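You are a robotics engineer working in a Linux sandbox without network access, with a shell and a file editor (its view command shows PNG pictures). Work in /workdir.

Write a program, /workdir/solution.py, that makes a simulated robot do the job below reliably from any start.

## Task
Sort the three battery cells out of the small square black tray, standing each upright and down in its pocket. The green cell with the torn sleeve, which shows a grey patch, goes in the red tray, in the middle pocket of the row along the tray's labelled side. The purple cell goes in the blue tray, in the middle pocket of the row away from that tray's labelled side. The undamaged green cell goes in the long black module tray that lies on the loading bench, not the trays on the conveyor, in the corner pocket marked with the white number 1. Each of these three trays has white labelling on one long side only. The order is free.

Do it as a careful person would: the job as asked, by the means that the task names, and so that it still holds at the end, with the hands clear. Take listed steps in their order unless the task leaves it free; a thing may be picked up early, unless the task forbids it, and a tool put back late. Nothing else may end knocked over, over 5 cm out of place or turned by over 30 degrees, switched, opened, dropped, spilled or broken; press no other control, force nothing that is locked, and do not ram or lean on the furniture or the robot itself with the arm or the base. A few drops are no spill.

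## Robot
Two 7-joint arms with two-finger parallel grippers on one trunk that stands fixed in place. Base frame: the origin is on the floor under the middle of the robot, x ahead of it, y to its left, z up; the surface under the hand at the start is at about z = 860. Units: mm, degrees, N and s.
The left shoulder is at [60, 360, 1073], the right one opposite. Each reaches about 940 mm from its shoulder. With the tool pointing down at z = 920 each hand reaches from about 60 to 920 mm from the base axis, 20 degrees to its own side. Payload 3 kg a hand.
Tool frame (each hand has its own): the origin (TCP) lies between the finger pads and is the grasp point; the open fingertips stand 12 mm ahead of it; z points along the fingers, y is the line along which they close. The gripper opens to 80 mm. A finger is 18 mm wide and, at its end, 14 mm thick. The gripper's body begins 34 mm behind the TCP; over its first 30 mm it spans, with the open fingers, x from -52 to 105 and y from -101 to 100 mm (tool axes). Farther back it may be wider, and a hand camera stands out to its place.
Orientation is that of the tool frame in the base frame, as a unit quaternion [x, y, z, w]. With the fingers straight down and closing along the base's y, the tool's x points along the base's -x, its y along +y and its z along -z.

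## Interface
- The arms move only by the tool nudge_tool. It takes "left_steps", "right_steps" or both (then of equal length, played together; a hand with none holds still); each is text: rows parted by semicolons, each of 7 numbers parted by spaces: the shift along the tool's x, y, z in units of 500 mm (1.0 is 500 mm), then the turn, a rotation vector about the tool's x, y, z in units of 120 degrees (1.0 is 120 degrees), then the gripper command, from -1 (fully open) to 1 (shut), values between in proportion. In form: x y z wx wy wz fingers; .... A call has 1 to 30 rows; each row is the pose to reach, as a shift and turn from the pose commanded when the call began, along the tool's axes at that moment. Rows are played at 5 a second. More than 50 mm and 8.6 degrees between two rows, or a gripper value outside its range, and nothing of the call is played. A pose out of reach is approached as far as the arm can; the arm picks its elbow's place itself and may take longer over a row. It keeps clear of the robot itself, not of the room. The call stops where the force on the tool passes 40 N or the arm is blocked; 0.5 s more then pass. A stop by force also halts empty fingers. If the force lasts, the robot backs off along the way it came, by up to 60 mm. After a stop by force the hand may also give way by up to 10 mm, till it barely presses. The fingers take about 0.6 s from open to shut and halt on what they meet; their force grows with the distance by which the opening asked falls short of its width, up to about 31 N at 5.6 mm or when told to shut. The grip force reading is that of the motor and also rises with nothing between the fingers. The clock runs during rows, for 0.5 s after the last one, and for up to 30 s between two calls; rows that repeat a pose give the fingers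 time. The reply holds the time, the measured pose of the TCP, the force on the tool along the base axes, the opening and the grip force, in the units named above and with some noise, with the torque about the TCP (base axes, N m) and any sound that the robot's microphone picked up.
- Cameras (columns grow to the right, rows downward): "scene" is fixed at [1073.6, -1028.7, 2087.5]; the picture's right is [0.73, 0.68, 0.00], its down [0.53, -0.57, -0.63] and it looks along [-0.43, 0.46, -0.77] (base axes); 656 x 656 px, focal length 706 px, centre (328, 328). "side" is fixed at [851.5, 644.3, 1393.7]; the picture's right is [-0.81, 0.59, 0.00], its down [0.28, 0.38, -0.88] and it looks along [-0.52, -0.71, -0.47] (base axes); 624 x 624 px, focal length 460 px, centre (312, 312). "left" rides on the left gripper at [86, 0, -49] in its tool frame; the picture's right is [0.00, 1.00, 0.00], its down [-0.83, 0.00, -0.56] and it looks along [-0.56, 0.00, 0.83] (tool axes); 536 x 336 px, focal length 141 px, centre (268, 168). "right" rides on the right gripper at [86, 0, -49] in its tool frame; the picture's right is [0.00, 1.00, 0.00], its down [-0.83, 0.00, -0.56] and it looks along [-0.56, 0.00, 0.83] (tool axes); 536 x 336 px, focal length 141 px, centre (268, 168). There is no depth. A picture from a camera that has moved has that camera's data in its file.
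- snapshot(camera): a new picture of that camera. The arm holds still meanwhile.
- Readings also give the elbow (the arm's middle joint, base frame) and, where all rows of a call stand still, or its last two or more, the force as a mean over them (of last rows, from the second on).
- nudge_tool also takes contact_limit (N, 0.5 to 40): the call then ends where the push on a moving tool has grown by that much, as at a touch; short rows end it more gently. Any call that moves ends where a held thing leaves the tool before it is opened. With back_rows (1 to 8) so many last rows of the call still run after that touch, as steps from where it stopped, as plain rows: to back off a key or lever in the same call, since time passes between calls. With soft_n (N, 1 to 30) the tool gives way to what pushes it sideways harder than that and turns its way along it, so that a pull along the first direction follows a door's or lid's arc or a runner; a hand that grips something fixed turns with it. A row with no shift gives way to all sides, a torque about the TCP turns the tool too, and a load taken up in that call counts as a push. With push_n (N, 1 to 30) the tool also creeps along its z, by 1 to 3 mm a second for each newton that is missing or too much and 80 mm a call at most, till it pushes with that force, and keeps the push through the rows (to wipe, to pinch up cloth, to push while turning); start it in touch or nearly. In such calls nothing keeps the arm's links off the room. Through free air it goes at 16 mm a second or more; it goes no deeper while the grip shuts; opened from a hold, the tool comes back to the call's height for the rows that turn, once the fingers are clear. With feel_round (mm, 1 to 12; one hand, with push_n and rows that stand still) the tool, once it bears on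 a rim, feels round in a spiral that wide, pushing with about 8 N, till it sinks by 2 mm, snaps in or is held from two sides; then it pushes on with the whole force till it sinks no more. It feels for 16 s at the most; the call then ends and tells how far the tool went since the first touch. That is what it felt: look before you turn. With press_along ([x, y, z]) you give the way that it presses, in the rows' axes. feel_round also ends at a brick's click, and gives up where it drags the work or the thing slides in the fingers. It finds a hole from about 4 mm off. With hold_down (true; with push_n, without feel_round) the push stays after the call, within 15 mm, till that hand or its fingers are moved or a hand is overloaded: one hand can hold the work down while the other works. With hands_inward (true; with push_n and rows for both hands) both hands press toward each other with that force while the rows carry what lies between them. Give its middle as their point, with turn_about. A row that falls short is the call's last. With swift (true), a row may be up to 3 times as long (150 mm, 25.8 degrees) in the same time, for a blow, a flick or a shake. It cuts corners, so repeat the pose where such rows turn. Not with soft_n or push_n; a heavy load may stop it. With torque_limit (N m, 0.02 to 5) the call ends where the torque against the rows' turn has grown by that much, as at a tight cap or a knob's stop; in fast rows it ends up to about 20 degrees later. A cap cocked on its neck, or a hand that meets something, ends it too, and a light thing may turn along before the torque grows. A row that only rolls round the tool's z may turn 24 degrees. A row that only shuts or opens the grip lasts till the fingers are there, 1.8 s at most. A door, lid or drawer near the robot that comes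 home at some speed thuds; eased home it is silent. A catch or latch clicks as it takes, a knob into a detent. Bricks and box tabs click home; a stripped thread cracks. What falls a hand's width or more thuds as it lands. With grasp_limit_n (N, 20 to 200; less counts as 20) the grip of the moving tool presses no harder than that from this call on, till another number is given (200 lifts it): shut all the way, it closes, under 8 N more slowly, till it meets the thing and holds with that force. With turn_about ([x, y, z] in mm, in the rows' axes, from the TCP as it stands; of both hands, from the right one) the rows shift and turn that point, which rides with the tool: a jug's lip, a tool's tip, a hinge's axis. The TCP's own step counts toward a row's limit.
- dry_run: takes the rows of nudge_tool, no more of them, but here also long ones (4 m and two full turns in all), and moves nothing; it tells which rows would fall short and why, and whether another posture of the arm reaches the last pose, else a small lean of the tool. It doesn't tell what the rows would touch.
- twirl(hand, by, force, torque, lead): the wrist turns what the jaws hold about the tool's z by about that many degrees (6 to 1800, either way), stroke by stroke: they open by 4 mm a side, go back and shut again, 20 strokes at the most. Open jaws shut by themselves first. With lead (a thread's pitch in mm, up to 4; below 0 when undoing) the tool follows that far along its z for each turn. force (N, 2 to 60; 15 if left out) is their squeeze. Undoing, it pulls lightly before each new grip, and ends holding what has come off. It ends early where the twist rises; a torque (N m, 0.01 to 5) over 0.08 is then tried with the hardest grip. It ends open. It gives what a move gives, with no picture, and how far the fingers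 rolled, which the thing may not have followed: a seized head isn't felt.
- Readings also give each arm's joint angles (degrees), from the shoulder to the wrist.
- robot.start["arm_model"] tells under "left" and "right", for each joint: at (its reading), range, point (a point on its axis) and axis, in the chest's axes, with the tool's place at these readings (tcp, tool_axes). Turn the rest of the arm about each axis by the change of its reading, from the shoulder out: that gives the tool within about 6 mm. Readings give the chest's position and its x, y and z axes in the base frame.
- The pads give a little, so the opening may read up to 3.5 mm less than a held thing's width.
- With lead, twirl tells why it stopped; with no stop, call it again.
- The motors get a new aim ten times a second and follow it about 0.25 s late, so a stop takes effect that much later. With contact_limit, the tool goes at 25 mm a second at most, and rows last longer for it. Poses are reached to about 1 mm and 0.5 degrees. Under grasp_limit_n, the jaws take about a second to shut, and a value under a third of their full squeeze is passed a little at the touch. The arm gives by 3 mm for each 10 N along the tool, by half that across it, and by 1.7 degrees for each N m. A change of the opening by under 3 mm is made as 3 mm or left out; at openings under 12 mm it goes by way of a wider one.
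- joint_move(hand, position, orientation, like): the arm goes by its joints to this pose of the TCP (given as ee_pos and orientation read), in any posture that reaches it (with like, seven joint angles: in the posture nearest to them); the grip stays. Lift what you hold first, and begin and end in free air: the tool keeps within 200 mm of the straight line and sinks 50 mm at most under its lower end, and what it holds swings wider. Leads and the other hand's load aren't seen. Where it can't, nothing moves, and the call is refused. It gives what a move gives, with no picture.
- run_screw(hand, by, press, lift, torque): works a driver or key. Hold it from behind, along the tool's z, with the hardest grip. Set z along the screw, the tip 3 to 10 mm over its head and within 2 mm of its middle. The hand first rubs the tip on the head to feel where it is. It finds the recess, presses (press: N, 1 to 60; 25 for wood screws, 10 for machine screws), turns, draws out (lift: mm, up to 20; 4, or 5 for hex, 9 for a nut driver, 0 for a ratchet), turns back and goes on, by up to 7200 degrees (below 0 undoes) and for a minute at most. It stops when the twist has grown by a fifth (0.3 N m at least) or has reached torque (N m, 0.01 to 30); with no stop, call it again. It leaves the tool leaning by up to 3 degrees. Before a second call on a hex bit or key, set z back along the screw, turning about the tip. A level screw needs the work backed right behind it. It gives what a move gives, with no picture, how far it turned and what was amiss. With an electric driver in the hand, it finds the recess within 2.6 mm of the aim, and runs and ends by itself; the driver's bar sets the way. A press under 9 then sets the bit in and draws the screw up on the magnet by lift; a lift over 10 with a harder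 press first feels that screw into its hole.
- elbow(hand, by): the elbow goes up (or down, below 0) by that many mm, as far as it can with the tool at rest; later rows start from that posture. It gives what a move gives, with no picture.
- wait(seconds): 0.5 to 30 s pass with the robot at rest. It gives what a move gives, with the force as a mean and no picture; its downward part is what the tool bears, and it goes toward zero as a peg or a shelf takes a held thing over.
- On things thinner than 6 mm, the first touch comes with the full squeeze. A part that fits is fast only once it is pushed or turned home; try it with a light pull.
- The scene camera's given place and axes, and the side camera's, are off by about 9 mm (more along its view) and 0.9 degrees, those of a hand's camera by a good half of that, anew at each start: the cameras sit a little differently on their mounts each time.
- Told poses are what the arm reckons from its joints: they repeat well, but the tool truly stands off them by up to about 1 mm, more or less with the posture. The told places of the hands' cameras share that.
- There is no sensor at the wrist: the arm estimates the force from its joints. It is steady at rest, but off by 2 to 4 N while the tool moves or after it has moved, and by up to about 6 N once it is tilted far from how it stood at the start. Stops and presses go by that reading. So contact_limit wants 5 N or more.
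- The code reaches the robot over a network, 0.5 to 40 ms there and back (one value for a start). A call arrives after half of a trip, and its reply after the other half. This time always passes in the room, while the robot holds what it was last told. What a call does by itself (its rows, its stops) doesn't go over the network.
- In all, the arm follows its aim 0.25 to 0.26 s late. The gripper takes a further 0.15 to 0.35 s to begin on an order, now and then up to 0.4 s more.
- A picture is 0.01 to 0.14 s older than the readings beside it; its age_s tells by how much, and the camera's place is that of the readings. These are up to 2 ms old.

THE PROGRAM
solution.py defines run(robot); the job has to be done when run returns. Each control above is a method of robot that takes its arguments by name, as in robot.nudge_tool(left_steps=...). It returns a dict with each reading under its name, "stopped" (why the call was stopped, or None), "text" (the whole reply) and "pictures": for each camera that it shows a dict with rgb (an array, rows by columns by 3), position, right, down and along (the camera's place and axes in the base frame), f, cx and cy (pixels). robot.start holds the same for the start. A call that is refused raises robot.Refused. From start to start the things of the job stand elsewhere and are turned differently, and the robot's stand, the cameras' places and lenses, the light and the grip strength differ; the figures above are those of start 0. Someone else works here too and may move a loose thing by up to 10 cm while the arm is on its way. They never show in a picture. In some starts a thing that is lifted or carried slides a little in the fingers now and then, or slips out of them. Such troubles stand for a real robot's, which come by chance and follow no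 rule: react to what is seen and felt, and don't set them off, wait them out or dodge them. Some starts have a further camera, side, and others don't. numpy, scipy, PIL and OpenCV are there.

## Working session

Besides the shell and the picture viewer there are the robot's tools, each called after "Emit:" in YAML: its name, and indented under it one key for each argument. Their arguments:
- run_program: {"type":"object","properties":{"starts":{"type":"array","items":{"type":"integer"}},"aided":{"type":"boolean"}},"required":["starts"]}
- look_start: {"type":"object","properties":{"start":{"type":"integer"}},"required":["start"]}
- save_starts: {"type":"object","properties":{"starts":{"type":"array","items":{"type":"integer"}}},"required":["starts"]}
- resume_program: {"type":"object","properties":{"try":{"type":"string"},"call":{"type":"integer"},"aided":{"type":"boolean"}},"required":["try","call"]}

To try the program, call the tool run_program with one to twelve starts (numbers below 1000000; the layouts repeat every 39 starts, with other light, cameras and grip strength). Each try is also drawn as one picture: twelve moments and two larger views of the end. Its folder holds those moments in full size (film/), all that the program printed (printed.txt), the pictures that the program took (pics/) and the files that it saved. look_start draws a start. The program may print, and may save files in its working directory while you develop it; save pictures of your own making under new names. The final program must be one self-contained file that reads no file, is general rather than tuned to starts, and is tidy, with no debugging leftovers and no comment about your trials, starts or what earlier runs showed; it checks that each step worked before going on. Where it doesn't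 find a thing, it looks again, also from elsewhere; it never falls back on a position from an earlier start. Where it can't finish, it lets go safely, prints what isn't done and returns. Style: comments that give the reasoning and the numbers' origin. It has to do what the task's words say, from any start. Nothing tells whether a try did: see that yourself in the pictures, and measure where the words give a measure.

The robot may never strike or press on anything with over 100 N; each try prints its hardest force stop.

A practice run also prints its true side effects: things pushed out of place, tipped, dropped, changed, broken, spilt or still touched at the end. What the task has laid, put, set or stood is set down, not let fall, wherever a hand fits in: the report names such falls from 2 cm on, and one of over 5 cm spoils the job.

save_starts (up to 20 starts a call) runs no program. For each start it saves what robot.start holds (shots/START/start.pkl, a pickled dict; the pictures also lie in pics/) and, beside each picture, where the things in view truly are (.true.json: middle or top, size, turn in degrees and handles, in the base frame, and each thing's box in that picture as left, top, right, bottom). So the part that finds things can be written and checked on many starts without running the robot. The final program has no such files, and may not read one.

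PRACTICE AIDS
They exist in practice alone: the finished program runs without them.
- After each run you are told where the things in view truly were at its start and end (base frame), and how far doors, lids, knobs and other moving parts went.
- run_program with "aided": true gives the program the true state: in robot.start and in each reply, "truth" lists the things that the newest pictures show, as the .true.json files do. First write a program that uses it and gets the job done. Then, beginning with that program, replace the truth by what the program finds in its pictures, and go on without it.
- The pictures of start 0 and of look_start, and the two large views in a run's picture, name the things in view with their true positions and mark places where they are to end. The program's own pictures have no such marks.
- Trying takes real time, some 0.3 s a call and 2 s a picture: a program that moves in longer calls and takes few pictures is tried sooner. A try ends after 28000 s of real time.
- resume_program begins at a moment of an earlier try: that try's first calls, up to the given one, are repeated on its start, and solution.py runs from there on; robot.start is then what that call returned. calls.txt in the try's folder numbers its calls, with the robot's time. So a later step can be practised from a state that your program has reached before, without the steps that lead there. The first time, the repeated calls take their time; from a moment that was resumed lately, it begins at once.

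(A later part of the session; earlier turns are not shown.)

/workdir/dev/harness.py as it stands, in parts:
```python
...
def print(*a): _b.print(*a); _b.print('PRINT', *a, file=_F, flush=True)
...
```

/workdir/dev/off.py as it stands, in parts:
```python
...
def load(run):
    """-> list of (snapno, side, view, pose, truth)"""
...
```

```bash
cd /workdir && cat src/b_view.py src/c_tray.py
```

```text
# ---------------------------------------------------------------- pictures

class View:
    """A picture of a hand camera, with the pose that it was taken from.

    Colours are divided by the bench's, so the bench reads about (1, 1, 1)
    whatever the light and the camera's colour cast.
    """

    def __init__(self, picture, white, mount):
        self.rgb = picture["rgb"].astype(np.float32) / np.float32(white)
        self.focal = picture["f"]
        self.middle = np.array([picture["cx"], picture["cy"]]) - 0.5
        self.told_origin = np.array(picture["position"], float)
        told_axes = np.array([picture[key] for key in ("right", "down", "along")]).T
        self.told_axes = Rotation.from_matrix(told_axes).as_matrix()
        self.grey = self.rgb.mean(axis=2)
        self.seen = np.ones(self.grey.shape, np.uint8)
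        self.sleeves = self.sleeve_mask("green") | self.sleeve_mask("purple")
        self.set_mount(mount)

    def set_mount(self, mount):
        """Apply the camera's mounting error: a shift and a turn along its own axes."""
        self.mount = np.array(mount)
        self.origin = self.told_origin + self.told_axes @ mount[:3]
        self.axes = self.told_axes @ Rotation.from_rotvec(mount[3:], degrees=True).as_matrix()

    def project(self, points):
        local = (points - self.origin) @ self.axes
        return self.middle + self.focal * local[..., :2] / np.maximum(local[..., 2:], 1.0)

    def rays(self, pixels):
        return unit(at_height((pixels - self.middle) / self.focal, 1.0) @ self.axes.T)

    def on_plane(self, pixels, z):
        rays = self.rays(pixels)
        return self.origin + rays * (z - self.origin[2]) / np.minimum(rays[..., 2:], -1e-3)

    def ground(self):
        """For each pixel, where its ray meets the bench's plane."""
        return self.on_plane(lattice(*map(np.arange, self.seen.shape))[..., ::-1], BENCH)

    def steepness(self, points):
        """Sine of the angle at which the camera looks down on the points."""
        return unit(self.origin - points)[..., 2]

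    def outline(self, points, grow=0):
        """Mask of the convex body with these corners, widened by some pixels."""
        hull = cv2.convexHull(np.round(self.project(points.reshape(-1, 3))).astype(np.int32))
        mask = cv2.fillConvexPoly(np.zeros_like(self.seen), hull, 1)
        return cv2.dilate(mask, np.ones((2 * grow + 1,) * 2, np.uint8)) > 0

    def sample(self, image, points, hidden=None):
        """Values of an image at a 2-D array of places; NaN where the camera does not see them."""
        pixels = self.project(points).astype(np.float32)
        seen = self.seen if hidden is None else self.seen & ~hidden
        values = cv2.remap(image, pixels, None, cv2.INTER_LINEAR, borderMode=cv2.BORDER_REPLICATE)
        values[cv2.remap(seen, pixels, None, cv2.INTER_NEAREST) == 0] = np.nan
        return values

    def strength(self, colour):
        """How much each pixel shows of a colour: about 1 on the thing, 0 or less on the bench.

        The divisors are the things' colours as measured against the bench.
        """
        red, green, blue = cv2.split(self.rgb)
        if colour == "red":
            return (red - np.maximum(green, blue)) / 0.5
        if colour == "blue":        # the second term keeps purple out
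            return (blue - red - 2 * np.maximum(red - green, 0)) / 0.3
        if colour == "green":       # the bench is 15 % bluer than white; the last term keeps teal out
            return (green - 1.15 * blue - 4 * np.maximum(blue - red, 0)) / 0.5
        if colour == "purple":
            return np.minimum(2 * (red - green), blue - green) / 0.35
        brightest, dullest = self.rgb.max(axis=2), self.rgb.min(axis=2)
        return (0.8 - brightest - (brightest - dullest)) / 0.5      # black: dark and without hue

    def sleeve_core(self, colour):
        """Pixels that surely show a sleeve. Yellow is left out here alone, since a red tray tints green that way."""
        return ndimage.binary_opening((self.strength(colour) > 0.35) & (self.rgb.argmax(axis=2) > 0))

    def sleeve_mask(self, colour):
        """Where cells of a colour show, with their blurred edges."""
        return ndimage.binary_fill_holes(ndimage.binary_dilation(self.sleeve_core(colour), iterations=2))


# ------------------------------------------------------------------- trays

STEEP = 0.55        # sine of 33 degrees; seen flatter than that, pockets blur into each other


@dataclass(eq=False)
class Tray:
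    """A tray in its own frame: y runs along it and +x is its labelled side."""
    name: str
    colour: str
    size: tuple                 # over the ribs
    top: float                  # height of its top face
    floor: float                # height of its pockets' floors
    pockets: np.ndarray
    rim: tuple                  # radius and height of the edge that shows round a pocket
    centre: np.ndarray = None
    yaw: float = 0.0

    @property
    def corners(self):
        return self.place(lattice([-0.5, 0.5], [-0.5, 0.5]).reshape(-1, 2) * self.size, self.top)

    def place(self, points, z):
        return at_height(self.centre + turned(points, self.yaw), z)

    def local(self, places):
        return turned(np.asarray(places)[..., :2] - self.centre, -self.yaw)

    def covers(self, places, margin=0.0):
        return np.all(np.abs(self.local(places)) < np.array(self.size) / 2 + margin, axis=-1)


# The trays' measures were taken from rectified pictures of them.
def coloured_tray(colour):
    pockets = lattice([-18, 18], [-36, 0, 36]).reshape(-1, 2)
    return Tray(f"{colour} tray", colour, (86, 122), BENCH + 26, BENCH + 4, pockets, (11.0, BENCH + 26))


def black_tray(name, columns):
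    """Columns of eight pockets, 24.7 apart; every other one is set off by half the pitch of 20.6."""
    pockets = np.array([[20.6 * (row - 3.75 + column % 2 / 2), 24.7 * (column - (columns - 1) / 2)]
                        for column in range(columns) for row in range(8)])
    return Tray(name, "black", (188, 24.7 * columns + 36), BENCH + 20, BENCH + 6, pockets, (9.3, BENCH + 18.7))


def footprint(views, tray, places, others, flattest=0.0):
    """Evidence from -1 to 1 that the tray, not one of the others, covers the places; 0 if unseen.

    A side wall also has the colour, but only under the tray does it show both
    at the height of the top and at that of the bench.
    """
    total, weights = np.zeros(places.shape[:2]), np.full(places.shape[:2], 1e-9)
    for view in views:
        image = np.clip(4 * view.strength(tray.colour) - 2, -1, 1)
        value = np.minimum(*(view.sample(image, at_height(places, z), view.sleeves) for z in (tray.top, BENCH)))
        # Steep views count most: slanting ones are coarse and show sheen.
        steepness = view.steepness(at_height(places, tray.top))
        weight = (np.isfinite(value) & (steepness > flattest)) * steepness ** 4
        total += weight * np.nan_to_num(value)
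        weights += weight
    evidence = (total / weights).astype(np.float32)
    for other in others:
        evidence[other.covers(places)] = -1
    return evidence


def match_outline(evidence, places, tray, turn):
    """The tray put where its outline fits the evidence best, and that fit (1 at most).

    Its yaw may change by `turn` either way.
    """
    step = places[1, 0, 0] - places[0, 0, 0]
    half = np.array(tray.size) / 2
    border = 12.0               # the strip round the tray that should not have its colour
    reach = int((np.linalg.norm(half) + 2 * border) / step)
    offsets = step * lattice(*[np.arange(-reach, reach + 1)] * 2)

    def best_at(yaw):
        outside = np.max(np.abs(turned(offsets, -yaw)) - half, axis=-1)
        inner = np.clip(0.5 - outside / step, 0, 1)
        strip = np.clip(0.5 - (outside - border) / step, 0, 1) - inner
        pattern = 0.6 * inner / inner.sum() - 0.4 * strip / strip.sum()
        fits = cv2.filter2D(evidence, -1, pattern.astype(np.float32), borderType=cv2.BORDER_CONSTANT)
        return fits.max(), yaw, np.unravel_index(np.argmax(fits), fits.shape)

    _, yaw, _ = max(map(best_at, tray.yaw + np.arange(-turn, turn + 1, 3.0)))
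    fit, yaw, index = max(map(best_at, yaw + np.arange(-2, 2.1, 0.5)))
    return replace(tray, centre=places[index].copy(), yaw=yaw), fit


def sight_tray(views, tray, others):
    """The tray by its outline; it may have been moved by the 100 mm that the task warns of."""
    span = np.arange(0, np.hypot(*tray.size) / 2 + 120, 2.5)
    places = tray.centre + lattice(*[np.r_[-span[:0:-1], span]] * 2)
    return match_outline(footprint(views, tray, places, others, STEEP), places, tray, 45)[0]


def pocket_marks(view, tray):
    """The pockets that the view shows well: their places on the tray and in the picture."""
    radius, z = tray.rim
    step, search = 0.5, 8.0     # the search stays under half the pitch, clear of the next pocket
    pockets = tray.pockets[view.steepness(tray.place(tray.pockets, z)) > STEEP]
    if not len(pockets):
        return pockets, pockets
    low, high = pockets.min(axis=0) - 24, pockets.max(axis=0) + 24
    places = lattice(np.arange(low[0], high[0], step), np.arange(low[1], high[1], step))
    flat = view.sample(np.log(view.grey + 0.1), tray.place(places, z), view.sleeves)
    slopes = np.nan_to_num(np.gradient(cv2.GaussianBlur(flat, (0, 0), 1.2)))
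    slopes /= np.hypot(*slopes) + 0.1       # evened out, so that a glint does not pull the ring
    offsets = step * lattice(*[np.arange(-28, 29)] * 2)
    distance = np.linalg.norm(offsets, axis=-1)
    ring = np.exp(-0.5 * ((distance - radius) / 0.6) ** 2)
    ring /= ring.sum()
    response = sum(cv2.filter2D(slopes[k], -1, ring * offsets[..., k] / radius) for k in (0, 1))
    covered = cv2.filter2D(np.isnan(flat).astype(np.float32), -1, ring)
    found, span = [], int(search / step)
    for pocket in pockets:
        i, j = np.round((pocket - low) / step).astype(int) - span
        window = response[i:i + 2 * span + 1, j:j + 2 * span + 1]
        a, b = np.unravel_index(np.argmax(window), window.shape)
        if 0 < a < 2 * span and 0 < b < 2 * span and window[a, b] > 0.15 and covered[i + a, j + b] < 0.1:
            peak = [i + a + vertex(window[a - 1:a + 2, b]), j + b + vertex(window[a, b - 1:b + 2])]
            found.append([pocket, view.project(tray.place(low + step * np.array(peak), z))])
    found = np.reshape(found, (-1, 2, 2))
    return found[:, 0], found[:, 1]


def vertex(values):
    """Where the parabola through three values peaks, counted from the middle one."""
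    return 0.5 * (values[0] - values[2]) / np.minimum(values[0] - 2 * values[1] + values[2], -1e-9)


def lookalikes(tray):
    """The poses that share the tray's outline but not its pockets: the square tray's sides differ by only 4 mm."""
    return [tray, replace(tray, yaw=tray.yaw + 90)] if np.ptp(tray.size) < 10 else [tray]


def fit_tray(views, guesses, calibrate=False):
    """Fit a tray to its pockets, from a guess for each view; None if they do not bear it out.

    To calibrate, the camera's mounting is fitted too and left in the views,
    which must then have been taken with the hand turned differently.
    """
    # Weak priors; the description gives a hand camera some 5 mm, more along its view, and 0.5 degrees of error.
    spread = np.array([30, 30, 10, 4, 4, 8, 0.3, 0.3, 0.3])[:9 if calibrate else 3]

    def posed(values):
        return replace(guesses[0], centre=guesses[0].centre + values[:2], yaw=guesses[0].yaw + values[2])

    def misses(values):
        if calibrate:
            for view in views:
                view.set_mount(values[3:])
        tray = posed(values)
        return np.concatenate([tray.local(view.on_plane(pixels, tray.rim[1])) - pockets
                               for view, (pockets, pixels) in zip(views, marks)])

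    for _ in range(2):      # the second round finds the pockets that the guesses were too far from
        marks = [pocket_marks(view, guess) for view, guess in zip(views, guesses)]
        if sum(len(pockets) >= 2 for pockets, _ in marks) < (len(views) if calibrate else 1):
            note("fit_tray: few marks", guesses[0].name)  #DEV
            return None
        values = least_squares(lambda v: np.r_[misses(v).ravel() / 0.4, v / spread], 0 * spread, loss="soft_l1").x
        miss = np.percentile(np.linalg.norm(misses(values), axis=1), 70)
        note("fit_tray", guesses[0].name, round(miss, 2), [len(m[0]) for m in marks], values)  #DEV
        if miss > 2:        # the right pockets miss by about 0.5, wrong ones by 7
            return None
        guesses = [posed(values)] * len(views)
    return guesses[0]


def count_numbers(view, tray, side):
    """How many white numbers the view shows along this long side (+1 or -1) of the module tray.

    They stand on the top, where every other column is set back from the edge. A number
    is 0.3 or more lighter than the top on both sides of it; a plain spot, 0.05 at most.
    """
    spots = side * lattice([85], tray.pockets[::16, 1]).reshape(-1, 1, 2) + lattice(range(-3, 4), range(-2, 3)).reshape(-1, 2)
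    spot, *beside = (view.sample(view.grey, tray.place(spots + [0, along], tray.top), view.sleeves).mean(axis=1)
                     for along in (0, -12, 12))
    return np.sum((spot - np.maximum(*beside) > 0.17) & (view.steepness(tray.place(spots[:, 0], tray.top)) > STEEP))


def sticker_vote(view, tray, side):
    """1 if the view shows white stickers on this long wall of a coloured tray, -1 if it shows it plain, else 0."""
    line = np.c_[np.full(100, side * tray.size[0] / 2), np.arange(-50, 50)]
    wall = np.array([tray.place(line, z) for z in np.arange(BENCH + 6, tray.top - 4)])
    colours = view.sample(view.rgb, wall, view.sleeves)
    white = np.mean(colours.min(axis=2) > np.maximum(0.72 * colours.max(axis=2), 0.4))
    plain = np.mean(view.sample(view.strength(tray.colour), wall, view.sleeves) > 0.3)
    note("label", tray.name, side, round(white, 2), round(plain, 2))  #DEV
    if white > 0.15 and plain > 0.2:        # the stickers cover half of their wall
        return 1
    return -1 if white < 0.04 and plain > 0.6 else 0
```

```bash
cd /workdir && cat src/d_cell.py; cat dev/harness.py dev/build.py dev/ed.py dev/droptest.py
```

```text
# ------------------------------------------------------------------- cells

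CIRCLE = np.array([[np.cos(a), np.sin(a)] for a in np.radians(np.arange(0, 360, 10))])


@dataclass(eq=False)
class Cell:
    """A cell; its axis points to the plain metal end, which is up in the square tray."""
    colour: str
    centre: np.ndarray
    axis: np.ndarray = field(default_factory=UP.copy)

    @property
    def foot(self):
        return self.centre - self.axis * CELL_LENGTH / 2

    @property
    def head(self):
        return self.centre + self.axis * CELL_LENGTH / 2

    @property
    def tilt(self):
        return np.degrees(np.arccos(np.clip(self.axis[2], -1, 1)))

    @property
    def across(self):
        """Two unit vectors square to the axis and to each other."""
        first = unit(np.cross(self.axis, np.eye(3)[np.argmin(np.abs(self.axis))]))
        return np.array([first, np.cross(self.axis, first)])

    def rims(self, sunk_to=None):
        """Points round both ends; of a cell in a pocket, round the part that stands out."""
        points = np.array([self.foot, self.head])[:, None] + CELL_RADIUS * CIRCLE @ self.across
        if sunk_to is not None and abs(self.axis[2]) > 0.8:
            points += np.maximum(sunk_to - points[..., 2:], 0) * self.axis / self.axis[2]
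        return points.reshape(-1, 3)

    def skin(self):
        return np.linspace(*self.rims().reshape(2, -1, 3)[:, ::2], 14).reshape(-1, 3)

    def nudged(self, change):
        """The cell shifted by change[:3] and with its axis tipped by change[3:] degrees."""
        return replace(self, centre=self.centre + change[:3], axis=unit(self.axis + np.radians(change[3:]) @ self.across))


def cube(centre, half):
    return centre + half * lattice(*[[-1, 1]] * 3)


def sleeve_hull(view, colour, area, hidden=False):
    """The hull of the sleeve patches that reach into an area of the picture, or None."""
    labels, _ = ndimage.label(view.sleeve_core(colour) & ~np.asarray(hidden))
    core = np.isin(labels, labels[area & (labels > 0)])
    if core.sum() < 15:
        return None
    strength = np.where(hidden, 0, cv2.GaussianBlur(np.maximum(view.strength(colour), 0), (0, 0), 0.7))
    inside = strength > np.maximum(0.5 * ndimage.maximum_filter(strength, 5), 0.2)     # an edge is where it has halved
    whole = ndimage.binary_dilation(core & inside, iterations=12, mask=inside)
    return cv2.convexHull(cv2.findNonZero(whole.astype(np.uint8)))[:, 0].astype(float)


def hull_misses(view, hull, cell, sunk_to=None):
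    """By how many pixels the cell's silhouette passes the hull, in each of 36 directions.

    The hull may lack the end that faces the camera, which can glare white;
    in a pocket, it may lack all under the top 10 mm, where a torn sleeve is grey.
    """
    sight = view.origin - cell.centre
    ahead = sight @ cell.axis
    sight -= ahead * cell.axis
    # Beside the end that shows, the side runs out in two horns that are too thin to be seen.
    near = CELL_LENGTH / 2 - min(0.7 * CELL_RADIUS * abs(ahead) / np.linalg.norm(sight), 18)
    far = -CELL_LENGTH / 2 if sunk_to is None else min(near, CELL_LENGTH / 2 - 10)
    round_it = CELL_RADIUS * CIRCLE @ cell.across
    facing = cell.centre + round_it[round_it @ sight > 0]
    sure = np.concatenate([facing + np.sign(ahead) * along * cell.axis for along in (near, far)])
    least, most, shown = ((pixels @ CIRCLE.T).max(axis=0)
                          for pixels in (view.project(sure), view.project(cell.rims(sunk_to)), hull))
    return np.clip(shown + 0.3, least, most) - shown - 0.3      # the hull joins pixel centres


def fit_resting_cell(views, hulls, rough):
    """The cell, standing or lying near a rough one, whose silhouettes match the hulls; and the miss in pixels."""
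    best = (np.inf, None)
    for axis in [UP, *at_height(CIRCLE[:18:4], 0.0)]:
        guess = replace(rough, axis=axis)
        fit = least_squares(lambda change, start=guess: np.concatenate([
            hull_misses(view, hull, start.nudged(change)) for view, hull in zip(views, hulls)]),
            np.zeros(5), loss="soft_l1", max_nfev=25, ftol=1e-3)
        if np.abs(fit.fun).mean() < best[0]:
            best = (np.abs(fit.fun).mean(), guess.nudged(fit.x))
    return best[1], best[0]


def settled_cell(views, hulls, rough, surface):
    """The same for a cell that is known to stand or to lie on a surface, which leaves its place and heading to fit."""
    def cell(values):
        if abs(rough.axis[2]) > 0.5:
            return Cell(rough.colour, at_height(values, surface + CELL_LENGTH / 2))
        return Cell(rough.colour, at_height(values, surface + CELL_RADIUS), at_height(turned([1, 0], values[2]), 0.0))

    return cell(least_squares(
        lambda values: np.concatenate([hull_misses(view, hull, cell(values)) for view, hull in zip(views, hulls)]),
        [*rough.centre[:2], heading(rough.axis)], loss="soft_l1").x)


def side_edges(view, cell):
    """The bounds of the cell's side as the camera sees it: points, and the picture's outward direction at each.

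    The ends are rounded, which draws their edges in by about 0.3.
    """
    sight = view.origin - cell.centre
    sight -= (sight @ cell.axis) * cell.axis
    frame = np.array([unit(sight), np.cross(cell.axis, unit(sight))])
    graze = np.arccos(CELL_RADIUS / np.linalg.norm(sight))
    half = CELL_LENGTH / 2 - 0.3
    arc, run = np.linspace(-0.9, 0.9, 9), np.linspace(-half + 4, half - 4, 14)
    points, outward = [], []
    for angle, along in ((arc, -half), (arc, half), (graze, run), (-graze, run)):
        angle, along = np.broadcast_arrays(angle, along)
        points.append(cell.centre + along[:, None] * cell.axis + CELL_RADIUS * np.c_[np.cos(angle), np.sin(angle)] @ frame)
        line = view.project(points[-1])
        normal = turned(unit(np.gradient(line, axis=0)), 90)
        outward.append(normal * np.sign(np.sum(normal * (line - view.project(cell.centre)))))
    return np.concatenate(points), np.concatenate(outward)


def fit_held_cell(view, expected, grip_point, surface):
    """The cell between the fingers as the hand's camera shows it, or None if it is not there.

    One view tells depth poorly, so the fit also uses that a sliding or
    swivelling cell still passes between the pads where it was gripped.
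    """
    hull = sleeve_hull(view, expected.colour, view.outline(cube(grip_point, 12)))
    if hull is None:
        return None
    sunk_to = surface if expected.foot[2] < surface else None

    def strain(cell):
        stray = [np.cross(one.centre - grip_point, one.axis) for one in (cell, expected)]
        return np.r_[(stray[0] - stray[1]) / 0.3, np.degrees(cell.axis - expected.axis) / 2]

    cell = expected.nudged(least_squares(
        lambda change: np.r_[hull_misses(view, hull, expected.nudged(change), sunk_to) / 4,
                             strain(expected.nudged(change))],
        np.zeros(5), loss="soft_l1", f_scale=0.3, ftol=1e-3).x)
    strength = np.clip(view.strength(cell.colour), 0, 2)
    for reach in (9, 3, 2):
        points, outward = side_edges(view, cell)
        pixels = view.project(points)
        steps = np.arange(-reach - 1, reach + 1.01, 0.1)
        probes = (pixels[:, None] + steps[:, None] * outward[:, None]).astype(np.float32)
        profile = cv2.remap(strength, probes, None, cv2.INTER_CUBIC)
        fall = profile[:, :-20] - profile[:, 20:]
        edges = pixels + steps[10 + fall.argmax(axis=1), None] * outward
        sharp = (fall.max(axis=1) > 0.12) & (points[:, 2] > surface + 2)

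        def misses(change, start=cell):
            return np.sum((view.project(side_edges(view, start.nudged(change))[0]) - edges) * outward, axis=1)[sharp]

        fit = least_squares(lambda change, start=cell: np.r_[np.arctan(misses(change)), strain(start.nudged(change))],
                            np.zeros(5), ftol=1e-4)
        miss = np.median(np.abs(misses(fit.x))) if sharp.mean() > 0.35 else np.inf
        cell = cell.nudged(fit.x)
    note('held fit', round(miss, 2), round(sharp.mean(), 2))  #DEV
    return cell if miss < 1.2 else None


def cell_in(tray, pocket, colour):
    return Cell(colour, tray.place(pocket, tray.floor + CELL_LENGTH / 2))


def head_offset(views, cell):
    """By how much a standing cell's head is higher than thought: where its rim is the sharpest edge in all views."""
    rises = np.arange(-10.0, 25.0)
    heads = cell.head + rises[:, None, None] * UP
    steps = [np.subtract(*(view.sample(view.rgb, heads + at_height((CELL_RADIUS + side) * CIRCLE, 0.0))
                           for side in (-1.3, 1.3))) for view in views]
    return rises[np.argmax(np.nansum(np.sqrt(np.linalg.norm(steps, axis=-1)), axis=(0, 2)))]


def standing_cells(views, tray, colour):
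    """The cells of a colour in the tray: one by one, the silhouette that is best filled with that colour."""
    masks = np.array([view.sleeve_mask(colour) for view in views])
    cells = [cell_in(tray, pocket, colour) for pocket in tray.pockets]
    shapes = [np.array([view.outline(cell.rims(tray.top)) & (view.seen > 0) for view in views]) for cell in cells]
    found = []
    while True:
        filled = [masks[shape].sum() / (shape.sum() + 30) for shape in shapes]
        note("standing", colour, np.sort(filled)[-3:])  #DEV
        if max(filled) < 0.5:       # the torn sleeve still fills two thirds
            return found
        found.append(cells[np.argmax(filled)])
        masks &= ~shapes[np.argmax(filled)]


def bare_sectors(views, cell):
    """For each 10 degrees round a standing cell, the share of its middle part without sleeve; NaN if unseen."""
    normals = at_height(CIRCLE, 0.0)
    points = cell.centre + np.linspace(-10, 20, 16)[:, None, None] * UP + CELL_RADIUS * normals
    shares, sharpest = np.full(len(CIRCLE), np.nan), np.full(len(CIRCLE), 0.2)
    for view in views:
        sight = view.origin - cell.centre
        sharpness = view.focal * (normals @ sight) / (sight @ sight)        # pixels to the mm
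        share = np.clip(2 - view.sample(view.strength(cell.colour), points) / 0.2, 0, 1).mean(axis=0)
        better = (sharpness > sharpest) & (CIRCLE @ unit(sight[:2]) > 0.7) & np.isfinite(share)
        shares[better], sharpest[better] = share[better], sharpness[better]
    return shares


def ring_contrast(view, cell):
    """How much paler the cell's head is 5 mm from its middle than at its rim; NaN if the view misses it.

    The white ring that belongs at the foot gives 1.6 or more, the plain metal end 1.2 or less unless it glares.
    """
    rings = np.arange(0.5, 9)[:, None, None] * CIRCLE @ cell.across
    shifts = lattice(*[np.arange(-4, 4.1, 0.5)] * 2).reshape(-1, 2) @ cell.across
    # Centred on the end, the colours differ from ring to ring and not within a ring.
    colours = max((view.sample(view.rgb, cell.head + shift + rings) for shift in shifts),
                  key=lambda rgb: rgb.mean(axis=1).var(axis=0).sum() - 0.5 * rgb.var(axis=1).mean(axis=0).sum())
    pale = colours.mean(axis=1).min(axis=1)
    note("ring", pale, pale[4:6].mean() / pale[7:].mean())  #DEV
    return pale[4:6].mean() / pale[7:].mean()



# ---- DEV HARNESS
import pickle as _pickle, traceback as _tb, time as _time, builtins as _b
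np.set_printoptions(precision=2, suppress=True, linewidth=250, legacy="1.25")
_F = open('dbg.txt', 'w')
def note(*a): _b.print('   ', *a, file=_F, flush=True)
def print(*a): _b.print(*a); _b.print('PRINT', *a, file=_F, flush=True)
class _Rec:
    def __init__(s, robot):
        s._r = robot; s.start = robot.start; s.Refused = robot.Refused; s.log = [('start', {}, dict(robot.start))]; s.T = {}; s.n = 0; s.np = 0
        s._upd(robot.start)
    def _upd(s, r):
        for t in r.get('truth', []):
            o = s.T.get(t['name']); s.T[t['name']] = t
            if 'pocket' in t['name']:
                if not o or o['top'] != t['top']: note('TRUE', t['name'], t['top'])
            elif 'cell' in t['name'] or 'tray' in t['name']:
                if not o or any(o.get(k) != t.get(k) for k in ('centre', 'tilt')): note('TRUE', t['name'], t.get('centre'), t.get('yaw'), t.get('tilt'))
    def __getattr__(s, name):
        def call(**kw):
            r = getattr(s._r, name)(**kw); s.log.append((name, kw, dict(r))); s.n += 1
            sd = 'left' if 'left_steps' in kw else 'right' if 'right_steps' in kw else None
            if name == 'snapshot': s.np += 1; _b.print(s.n, 'SNAP', s.np, kw['camera'], file=_F)
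            elif name == 'dry_run':
                if 'every row' not in r['text']: _b.print(s.n, 'dry', r['text'][:160].replace('\n', ' '), file=_F)
            elif sd:
                _b.print(s.n, sd[0].upper(), kw[sd + '_steps'].count(';') + 1, 't', r['clock'], r[sd + '_ee_pos'], 'F', r[sd + '_force'], 'w', r[sd + '_grip_width'], r[sd + '_grip_force'], [k for k in kw if 'steps' not in k] or '', r['stopped'] or '', file=_F, flush=True)
            s._upd(r)
            return r
        return call
_run = run
def run(robot):
    rec = _Rec(robot); t0 = _time.process_time()
    try:
        _run(rec)
    except Exception:
        print(_tb.format_exc()[-900:])
    note('cpu', _time.process_time() - t0)
    _pickle.dump(rec.log, open('log.pkl', 'wb'))
import sys, glob
src=''.join(open(f).read() for f in sorted(glob.glob('/workdir/src/*.py')))
if sys.argv[1]=='final':
    src=''.join(l for l in src.splitlines(True) if '#DEV' not in l)
else:
    src+=open('/workdir/dev/harness.py').read()
    for x in sys.argv[2:]: src+=open(f'/workdir/dev/{x}.py').read()
compile(src,'s','exec')
open('/workdir/solution.py','w').write(src); print(len(src.splitlines()),'lines')
def edit(name,*pairs):
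    import glob
    p=glob.glob(f'/workdir/src/{name}*.py')[0]; s=open(p).read()
    for a,b in zip(pairs[::2],pairs[1::2]):
        if isinstance(a,tuple):
            i=s.index(a[0]); j=s.index(a[1],i+1) if a[1] else len(s); s=s[:i]+b+s[j:]
        else:
            assert s.count(a)==1,(s.count(a),a); s=s.replace(a,b)
    open(p,'w').write(s)


# ---- DROP TEST: open the fingers once somewhere along each cell's first carry
_seat = Sorter.seat; _dropped = set(); _rng = None; _ends = []
def seat(self, job, arm):
    global _rng
    if _rng is None: _rng = np.random.default_rng(int(abs(self.robot.start['left_ee_pos'][0] * 1000 + self.robot.start['pictures']['left']['rgb'].sum())))
    if job.name not in _dropped:
        _dropped.add(job.name)
        goal = holding(arm.held, job.tray.place(job.pocket, job.tray.top + CLEARANCE + CELL_LENGTH / 2), arm.pose.yaw, arm.pose.pitch)
        poses = arm.steps([arm.pose, *self.route(arm, goal)], 12, 8)
        k = max(3, int(len(poses) * _rng.uniform(0.05, 1.0)))
        arm.move(*poses[:k - 1], speed=100)
        arm.opening = 24
        note('DROP', poses[k - 1].position)
        arm.move(*poses[k - 1:k + 3], speed=60)
        arm.grip(24)
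    return _seat(self, job, arm)
Sorter.seat = seat
```

```bash
cd /workdir && ls runs | tail -12; ls runs/014_start25; python3 - <<'E'
import pickle
for n in (25,21,16):
    log=pickle.load(open(f'runs/014_start{n}/log.pkl','rb'))
    seen=set()
    for i,(name,kw,r) in enumerate(log):
        if name=='dry_run' and 'every row' not in r['text']:
            t=r['text']
            if len(seen)<4 and t[:60] not in seen:
                seen.add(t[:60]); print(n,i,t[:900]); print()
print(log[0][2]['arm_model'])
E
```

```text
012_start14
012_start9
013_start11
013_start12
013_start7
013_start9
014_start11
014_start16
014_start19
014_start21
014_start25
014_start35
calls.txt
dbg.txt
film
film.png
log.pkl
pics
printed.txt
solution.py
25 1116 right hand would fall short: row 2, 3 (row 2: the arm would meet the robot's body; short by 87.0 mm and 0.0 degrees; no clear posture reaches the last pose from here; it does with the tool turned by [-11.0, -10.0, 0.0] degrees about the base axes)

25 1123 right hand would fall short: row 2, 3 (row 2: joint 2, 4 at its end (1 is at the shoulder); short by 70.0 mm and 18.0 degrees; no clear posture reaches the last pose from here; it does with the tool turned by [8.0, 13.0, 0.0] degrees about the base axes)

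25 1125 right hand would fall short: row 3, 4 (row 3: the arm would meet the robot's body; short by 86.0 mm and 27.0 degrees; no clear posture reaches the last pose from here; it does with the tool turned by [1.0, 15.0, 0.0] degrees about the base axes)

25 1127 right hand would fall short: row 3, 4 (row 3: joint 2, 4 at its end (1 is at the shoulder); short by 70.0 mm and 25.0 degrees; no clear posture reaches the last pose from here; it does with the tool turned by [-7.0, 13.0, 0.0] degrees about the base axes)

21 64 left hand would fall short: row 1, 2, 3, 4, 5 (row 1: the arm would meet the robot's body; short by 84.0 mm and 21.0 degrees; another posture of the arm reaches the last pose)

16 261 right hand would fall short: row 2 (row 2: the arm would meet the robot's body; short by 10.0 mm and 0.0 degrees; another posture of the arm reaches the last pose)

16 266 right hand would fall short: row 3 (row 3: the arm would meet the robot's body; short by 15.0 mm and 0.0 degrees; another posture of the arm reaches the last pose)

16 272 right hand would fall short: row 4 (row 4: joint 4, 7 at its end (1 is at the shoulder); short by 35.0 mm and 0.0 degrees; another posture of the arm reaches the last pose)

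16 273 right hand would fall short: row 4 (row 4: the arm would meet the robot's body; short by 41.0 mm and 0.0 degrees; another posture of the arm reaches the last pose)

{'left': {'at': [-1.4, -18.4, -2.11, 119.57, -0.66, 78.79, -3.31], 'range': [[-164.0, 164.0], [-99.0, 99.0], [-164.0, 164.0], [6.0, 174.0], [-164.0, 164.0], [-33.0, 179.0], [-209.0, 119.0]], 'point': [[60.0, 360.0, 0.0], [60.0, 360.0, 0.0], [-39.7, 357.6, 299.8], [38.4, 362.5, 325.9], [430.4, 385.9, 332.3], [430.4, 385.9, 332.3], [518.4, 390.9, 225.4]], 'axis': [[0.0, 0.0, -1.0], [-0.0245, 0.9997, 0.0], [0.3155, 0.0077, -0.9489], [-0.0593, 0.9982, -0.0116], [-0.9794, -0.056, 0.1939], [-0.0571, 0.9984, -0.0003], [-0.0005, 0.0003, 1.0]], 'slides': [False, False, False, False, False, False, False], 'tcp': [518.4, 390.8, 125.4], 'tool_axes': [[-1.0, 0.0007, -0.0005], [0.0007, 1.0, -0.0003], [0.0005, -0.0003, -1.0]]}, 'right': {'at': [22.42, -13.43, 8.51, 115.64, 2.06, 77.6, 30.24], 'range': [[-164.0, 164.0], [-99.0, 99.0], [-164.0, 164.0], [6.0, 174.0], [-164.0, 164.0], [-33.0, 179.0], [-209.0, 119.0]], 'point': [[60.0, -360.0, 0.0], [60.0, -360.0, 0.0], [-7.9, -388.0, 307.4], [60.8, -346.4, 326.3], [398.6, -146.0, 324.8], [398.6, -146.0, 324.8], [474.7, -101.6, 217.8]], 'axis': [[0.0, 0.0, 1.0], [-0.3813, 0.9244, 0.0], [-0.2148, -0.0886, 0.9726], [-0.5101, 0.8594, -0.0344], [0.8438, 0.4923, -0.2138], [-0.5038, 0.8638, 0.0007], [0.0005, 0.0011, -1.0]], 'slides': [False, False, False, False, False, False, False], 'tcp': [474.7, -101.4, 117.8], 'tool_axes': [[-1.0, -0.0001, -0.0005], [-0.0001, 1.0, 0.0011], [0.0005, 0.0011, -1.0]]}}
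```

```bash
cd /workdir && python3 dev/tab2.py
```

```text
0 [0. 0.] red [350. 239.] blue [552. 256.] mod [ 628. -875.] | reach 501 314 604 502 378 766
1 [0. 0.] red [360. 248.] blue [578. 382.] mod [ 412. -791.] | reach 442 320 556 518 430 556
2 [nan nan] red [nan nan] blue [nan nan] mod [nan nan] | reach 408 395 539 699 527 432
3 [-50.   0.] red [402. 316.] blue [574. 437.] mod [ 413. -614.] | reach 374 295 490 470 429 395
4 [nan nan] red [nan nan] blue [nan nan] mod [nan nan] | reach 353 448 480 619 487 379
5 [ 50. -50.] red [355. 316.] blue [494. 145.] mod [ 439. -891.] | reach 513 357 615 551 372 722
6 [ 0. 50.] red [289. 180.] blue [391. 159.] mod [ 418. -290.] | reach 396 263 503 363 388 377
7 [ 50. 200.] red [340. 399.] blue [619. 238.] mod [ 520. -776.] | reach 378 407 521 613 647 553
8 [  0. -50.] red [406. 485.] blue [380. 283.] mod [ 386. -369.] | reach 453 354 565 344 419 331
9 [nan nan] red [nan nan] blue [nan nan] mod [nan nan] | reach 530 371 635 572 394 565
10 [  0. 100.] red [527. 316.] blue [755. 113.] mod [ 623. -687.] | reach 450 470 576 710 504 607
11 [-50.   0.] red [540. 420.] blue [817.  86.] mod [ 403. -801.] | reach 487 434 598 758 413 529
12 [0. 0.] red [359. 211.] blue [604. 419.] mod [ 323. -193.] | reach 428 334 546 547 443 311
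13 [ 0. 50.] red [325. 376.] blue [566. 306.] mod [ 501. -734.] | reach 404 273 513 506 397 547
14 [nan nan] red [nan nan] blue [nan nan] mod [nan nan] | reach 709 551 832 710 609 480
15 [50.  0.] red [386. 341.] blue [765. 217.] mod [ 388. -227.] | reach 461 376 585 768 487 400
16 [ 50. 150.] red [490. 280.] blue [589. -33.] mod [ 258. -437.] | reach 348 485 474 627 484 258
17 [100.  50.] red [393. 302.] blue [706.  15.] mod [ 573. -437.] | reach 547 433 673 802 538 613
18 [50. 50.] red [332. 363.] blue [705.  28.] mod [ 394. -822.] | reach 510 326 624 750 439 563
19 [  0. 100.] red [446. 148.] blue [732. 178.] mod [ 258. -307.] | reach 442 401 568 676 497 250
20 [nan nan] red [nan nan] blue [nan nan] mod [nan nan] | reach 473 371 594 486 474 370
21 [-50. 100.] red [362. 329.] blue [394. 137.] mod [ 411. -397.] | reach 310 261 413 309 389 307
22 [-50. 100.] red [438. 248.] blue [684.  25.] mod [ 523. -190.] | reach 344 328 467 620 467 493
23 [ 0. 50.] red [546. 329.] blue [726.  44.] mod [ 595. -689.] | reach 474 486 593 717 465 603
24 [nan nan] red [nan nan] blue [nan nan] mod [nan nan] | reach 607 486 736 522 587 460
25 [0. 0.] red [337. 259.] blue [572. 180.] mod [ 256. -352.] | reach 451 294 564 542 419 196
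26 [  0. 100.] red [310. 412.] blue [529. 452.] mod [ 468. -694.] | reach 393 292 519 506 486 470
27 [-50. 100.] red [371. 438.] blue [547. 403.] mod [ 671. -759.] | reach 392 315 512 459 454 635
28 [-50. -50.] red [423. 376.] blue [721.  71.] mod [ 633. -774.] | reach 503 314 603 698 358 699
29 [  0. 150.] red [330. 327.] blue [466. 218.] mod [ 403. -268.] | reach 325 294 449 406 468 419
30 [-50. 100.] red [431. 218.] blue [629. 192.] mod [ 467. -915.] | reach 398 323 508 523 404 578
31 [  0. 150.] red [368. 298.] blue [655. 175.] mod [ 380. -931.] | reach 403 320 526 596 473 528
32 [-50.  50.] red [511. 133.] blue [601. 263.] mod [ 601. -873.] | reach 426 438 531 493 375 674
33 [-50.  50.] red [540. 243.] blue [482. 419.] mod [ 597. -765.] | reach 360 435 480 387 446 602
34 [-50. 150.] red [430. 369.] blue [584. 410.] mod [ 422. -201.] | reach 294 357 431 514 555 439
35 [ 50. 300.] red [597. 160.] blue [420. 336.] mod [ 514. -938.] | reach 382 595 524 494 626 575
36 [ 50. 150.] red [435. 282.] blue [703. 212.] mod [ 603. -843.] | reach 397 431 535 693 587 680
37 [50. 50.] red [387. 170.] blue [558. 339.] mod [ 493. -700.] | reach 428 402 541 548 420 563
38 [nan nan] red [nan nan] blue [nan nan] mod [nan nan] | reach 347 323 473 536 483 322
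m [  66.82241878 -234.6645454 ] [1.17291177 0.4356113 ]
r [1.79354967e+01 1.49526906e-02] [0.30759907 0.30807818]
b [-17.98613366   0.05326649] [0.29833065 0.31538124]
c [ 66.42105263 -62.         -77.97368421 -61.36842105  77.02631579
  62.        ] [4.93727975e-01 7.10542736e-15 1.60072698e-01 4.82376389e-01
 1.60072698e-01 7.10542736e-15]
```

```bash
cd /workdir && python3 - <<'E'
import pickle, numpy as np
np.set_printoptions(precision=0,suppress=True,linewidth=200)
for n,rng,side in ((21,range(40,70),'left'),(16,range(225,285),'right')):
    log=pickle.load(open(f'runs/014_start{n}/log.pkl','rb'))
    S=np.array([60,360 if side=='left' else -360])
    for i in rng:
        name,kw,r=log[i]
        if name=='nudge_tool' and side+'_steps' in kw:
            p=np.array(r[side+'_ee_pos']);print(n,i,p,round(np.linalg.norm(p[:2]-S)),np.array(r[side+'_joint angles']),np.array(r[side+'_elbow']))
        elif name=='dry_run' and 'every' not in r['text']: print(n,i,r['text'][25:120])
E
```

```text
21 45 [ 360.  -12. 1004.] 477 [ 32.  -8.  19. 137.   3.  50. -47.] [  76.  318. 1396.]
21 49 [ 365.  -11. 1005.] 480 [ 25.  -7.  25. 137.   4.  50.  42.] [  76.  314. 1396.]
21 53 [ 374.  464. 1004.] 331 [-14. -35.  -4. 162.  -3.  53.  47.] [ -50.  338. 1380.]
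21 57 [ 373.  465. 1005.] 330 [  4. -38. -23. 162. -17.  55. -32.] [ -70.  400. 1370.]
21 61 [219. 584. 955.] 275 [-28. -48. -34. 174. -32.  53.   6.] [-127.  314. 1337.]
21 64 t: row 1, 2, 3, 4, 5 (row 1: the arm would meet the robot's body; short by 84.0 mm and 21.0 deg
21 65 t: row 1, 2, 3, 4, 5 (row 1: the arm would meet the robot's body; short by 83.0 mm and 20.0 deg
21 66 t: row 1, 2, 3, 4, 5 (row 1: the arm would meet the robot's body; short by 78.0 mm and 21.0 deg
21 67 t: row 1, 2, 3, 4, 5 (row 1: the arm would meet the robot's body; short by 78.0 mm and 20.0 deg
21 68 t: row 1, 2, 3, 4, 5 (row 1: the arm would meet the robot's body; short by 72.0 mm and 20.0 deg
21 69 t: row 1, 2, 3, 4, 5 (row 1: the arm would meet the robot's body; short by 83.0 mm and 20.0 deg
16 225 [ 308. -288.  938.] 259 [ 65. -71. -62. 174. -61.  74.  20.] [   4. -649. 1214.]
16 227 [ 388. -100.  919.] 419 [118. -43. -84. 148. -56.  54.  40.] [ 231. -505. 1310.]
16 228 [388. -99. 904.] 419 [121. -42. -87. 148. -58.  52.  41.] [ 237. -496. 1311.]
16 229 [388. -99. 904.] 419 [121. -42. -87. 148. -58.  52.  41.] [ 237. -496. 1311.]
16 230 [ 388. -100.  949.] 419 [115. -44. -77. 147. -53.  58.  38.] [ 220. -515. 1312.]
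16 231 [ 388. -100.  949.] 418 [115. -44. -77. 147. -53.  58.  38.] [ 220. -515. 1312.]
16 233 [ 451.  -50. 1005.] 499 [125. -30. -82. 131. -35.  59.  70.] [ 212. -434. 1353.]
16 237 [ 450.  -49. 1004.] 499 [130. -50. -81. 129. -53.  71.  -7.] [ 272. -488. 1287.]
16 241 [386. -99. 957.] 418 [114. -43. -76. 147. -51.  59.  37.] [ 214. -512. 1317.]
16 244 [387. -98. 957.] 418 [114. -43. -75. 147. -51.  59.  37.] [ 214. -512. 1318.]
16 245 [387. -98. 910.] 419 [120. -40. -86. 148. -55.  52.  38.] [ 230. -490. 1320.]
16 246 [387. -98. 904.] 419 [121. -39. -87. 148. -56.  50.  39.] [ 232. -487. 1320.]
16 247 [387. -98. 904.] 419 [121. -39. -87. 148. -55.  50.  39.] [ 232. -487. 1320.]
16 248 [386. -98. 918.] 419 [118. -41. -83. 148. -54.  53.  39.] [ 227. -496. 1318.]
16 252 [ 308. -287.  936.] 258 [ 64. -66. -61. 173. -57.  71.  33.] [   4. -637. 1237.]
16 255 [ 308. -288.  926.] 258 [ 64. -64. -63. 173. -58.  70.  34.] [  10. -633. 1244.]
16 256 [ 308. -288.  923.] 258 [ 64. -64. -63. 173. -59.  69.  34.] [  10. -632. 1246.]
16 257 [ 308. -287.  914.] 259 [ 64. -61. -64. 174. -60.  66.  34.] [  14. -627. 1256.]
16 260 [ 308. -287.  929.] 259 [ 63. -63. -61. 173. -57.  69.  33.] [   6. -629. 1250.]
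16 261 rt: row 2 (row 2: the arm would meet the robot's body; short by 10.0 mm and 0.0 degrees; anothe
16 262 rt: row 2 (row 2: the arm would meet the robot's body; short by 11.0 mm and 0.0 degrees; anothe
16 263 rt: row 2 (row 2: the arm would meet the robot's body; short by 11.0 mm and 0.0 degrees; anothe
16 264 rt: row 2 (row 2: the arm would meet the robot's body; short by 13.0 mm and 0.0 degrees; anothe
16 265 rt: row 2 (row 2: the arm would meet the robot's body; short by 20.0 mm and 0.0 degrees; anothe
16 266 rt: row 3 (row 3: the arm would meet the robot's body; short by 15.0 mm and 0.0 degrees; anothe
16 267 rt: row 3 (row 3: the arm would meet the robot's body; short by 23.0 mm and 0.0 degrees; anothe
16 268 rt: row 3 (row 3: the arm would meet the robot's body; short by 20.0 mm and 0.0 degrees; anothe
16 269 rt: row 3 (row 3: the arm would meet the robot's body; short by 31.0 mm and 0.0 degrees; anothe
16 270 rt: row 3 (row 3: the arm would meet the robot's body; short by 24.0 mm and 0.0 degrees; anothe
16 271 rt: row 3 (row 3: the arm would meet the robot's body; short by 34.0 mm and 0.0 degrees; anothe
16 272 rt: row 4 (row 4: joint 4, 7 at its end (1 is at the shoulder); short by 35.0 mm and 0.0 degree
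16 273 rt: row 4 (row 4: the arm would meet the robot's body; short by 41.0 mm and 0.0 degrees; anothe
16 274 rt: row 3, 4 (row 3: joint 4, 7 at its end (1 is at the shoulder); short by 3.0 mm and 14.0 deg
16 275 rt: row 4 (row 4: the arm would meet the robot's body; short by 44.0 mm and 0.0 degrees; anothe
16 276 rt: row 5 (row 5: the arm would meet the robot's body; short by 45.0 mm and 0.0 degrees; anothe
16 277 rt: row 5 (row 5: the arm would meet the robot's body; short by 45.0 mm and 0.0 degrees; anothe
16 278 rt: row 5 (row 5: the arm would meet the robot's body; short by 44.0 mm and 0.0 degrees; anothe
16 279 rt: row 4, 5, 6 (row 4: the arm would meet the robot's body; short by 1.0 mm and 5.0 degrees; a
16 280 rt: row 4, 5, 6 (row 4: the arm would meet the robot's body; short by 4.0 mm and 31.0 degrees; 
16 281 rt: row 4, 5 (row 4: joint 4, 7 at its end (1 is at the shoulder); short by 6.0 mm and 30.0 deg
16 282 rt: row 3, 4, 5, 6 (row 3: the arm would meet the robot's body; short by 1.0 mm and 12.0 degree
16 283 rt: row 3, 4, 5 (row 3: joint 4, 7 at its end (1 is at the shoulder); short by 2.0 mm and 11.0 
16 284 rt: row 3, 4, 5, 6, 7 (row 3: the arm would meet the robot's body; short by 0.0 mm and 4.0 degr
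```

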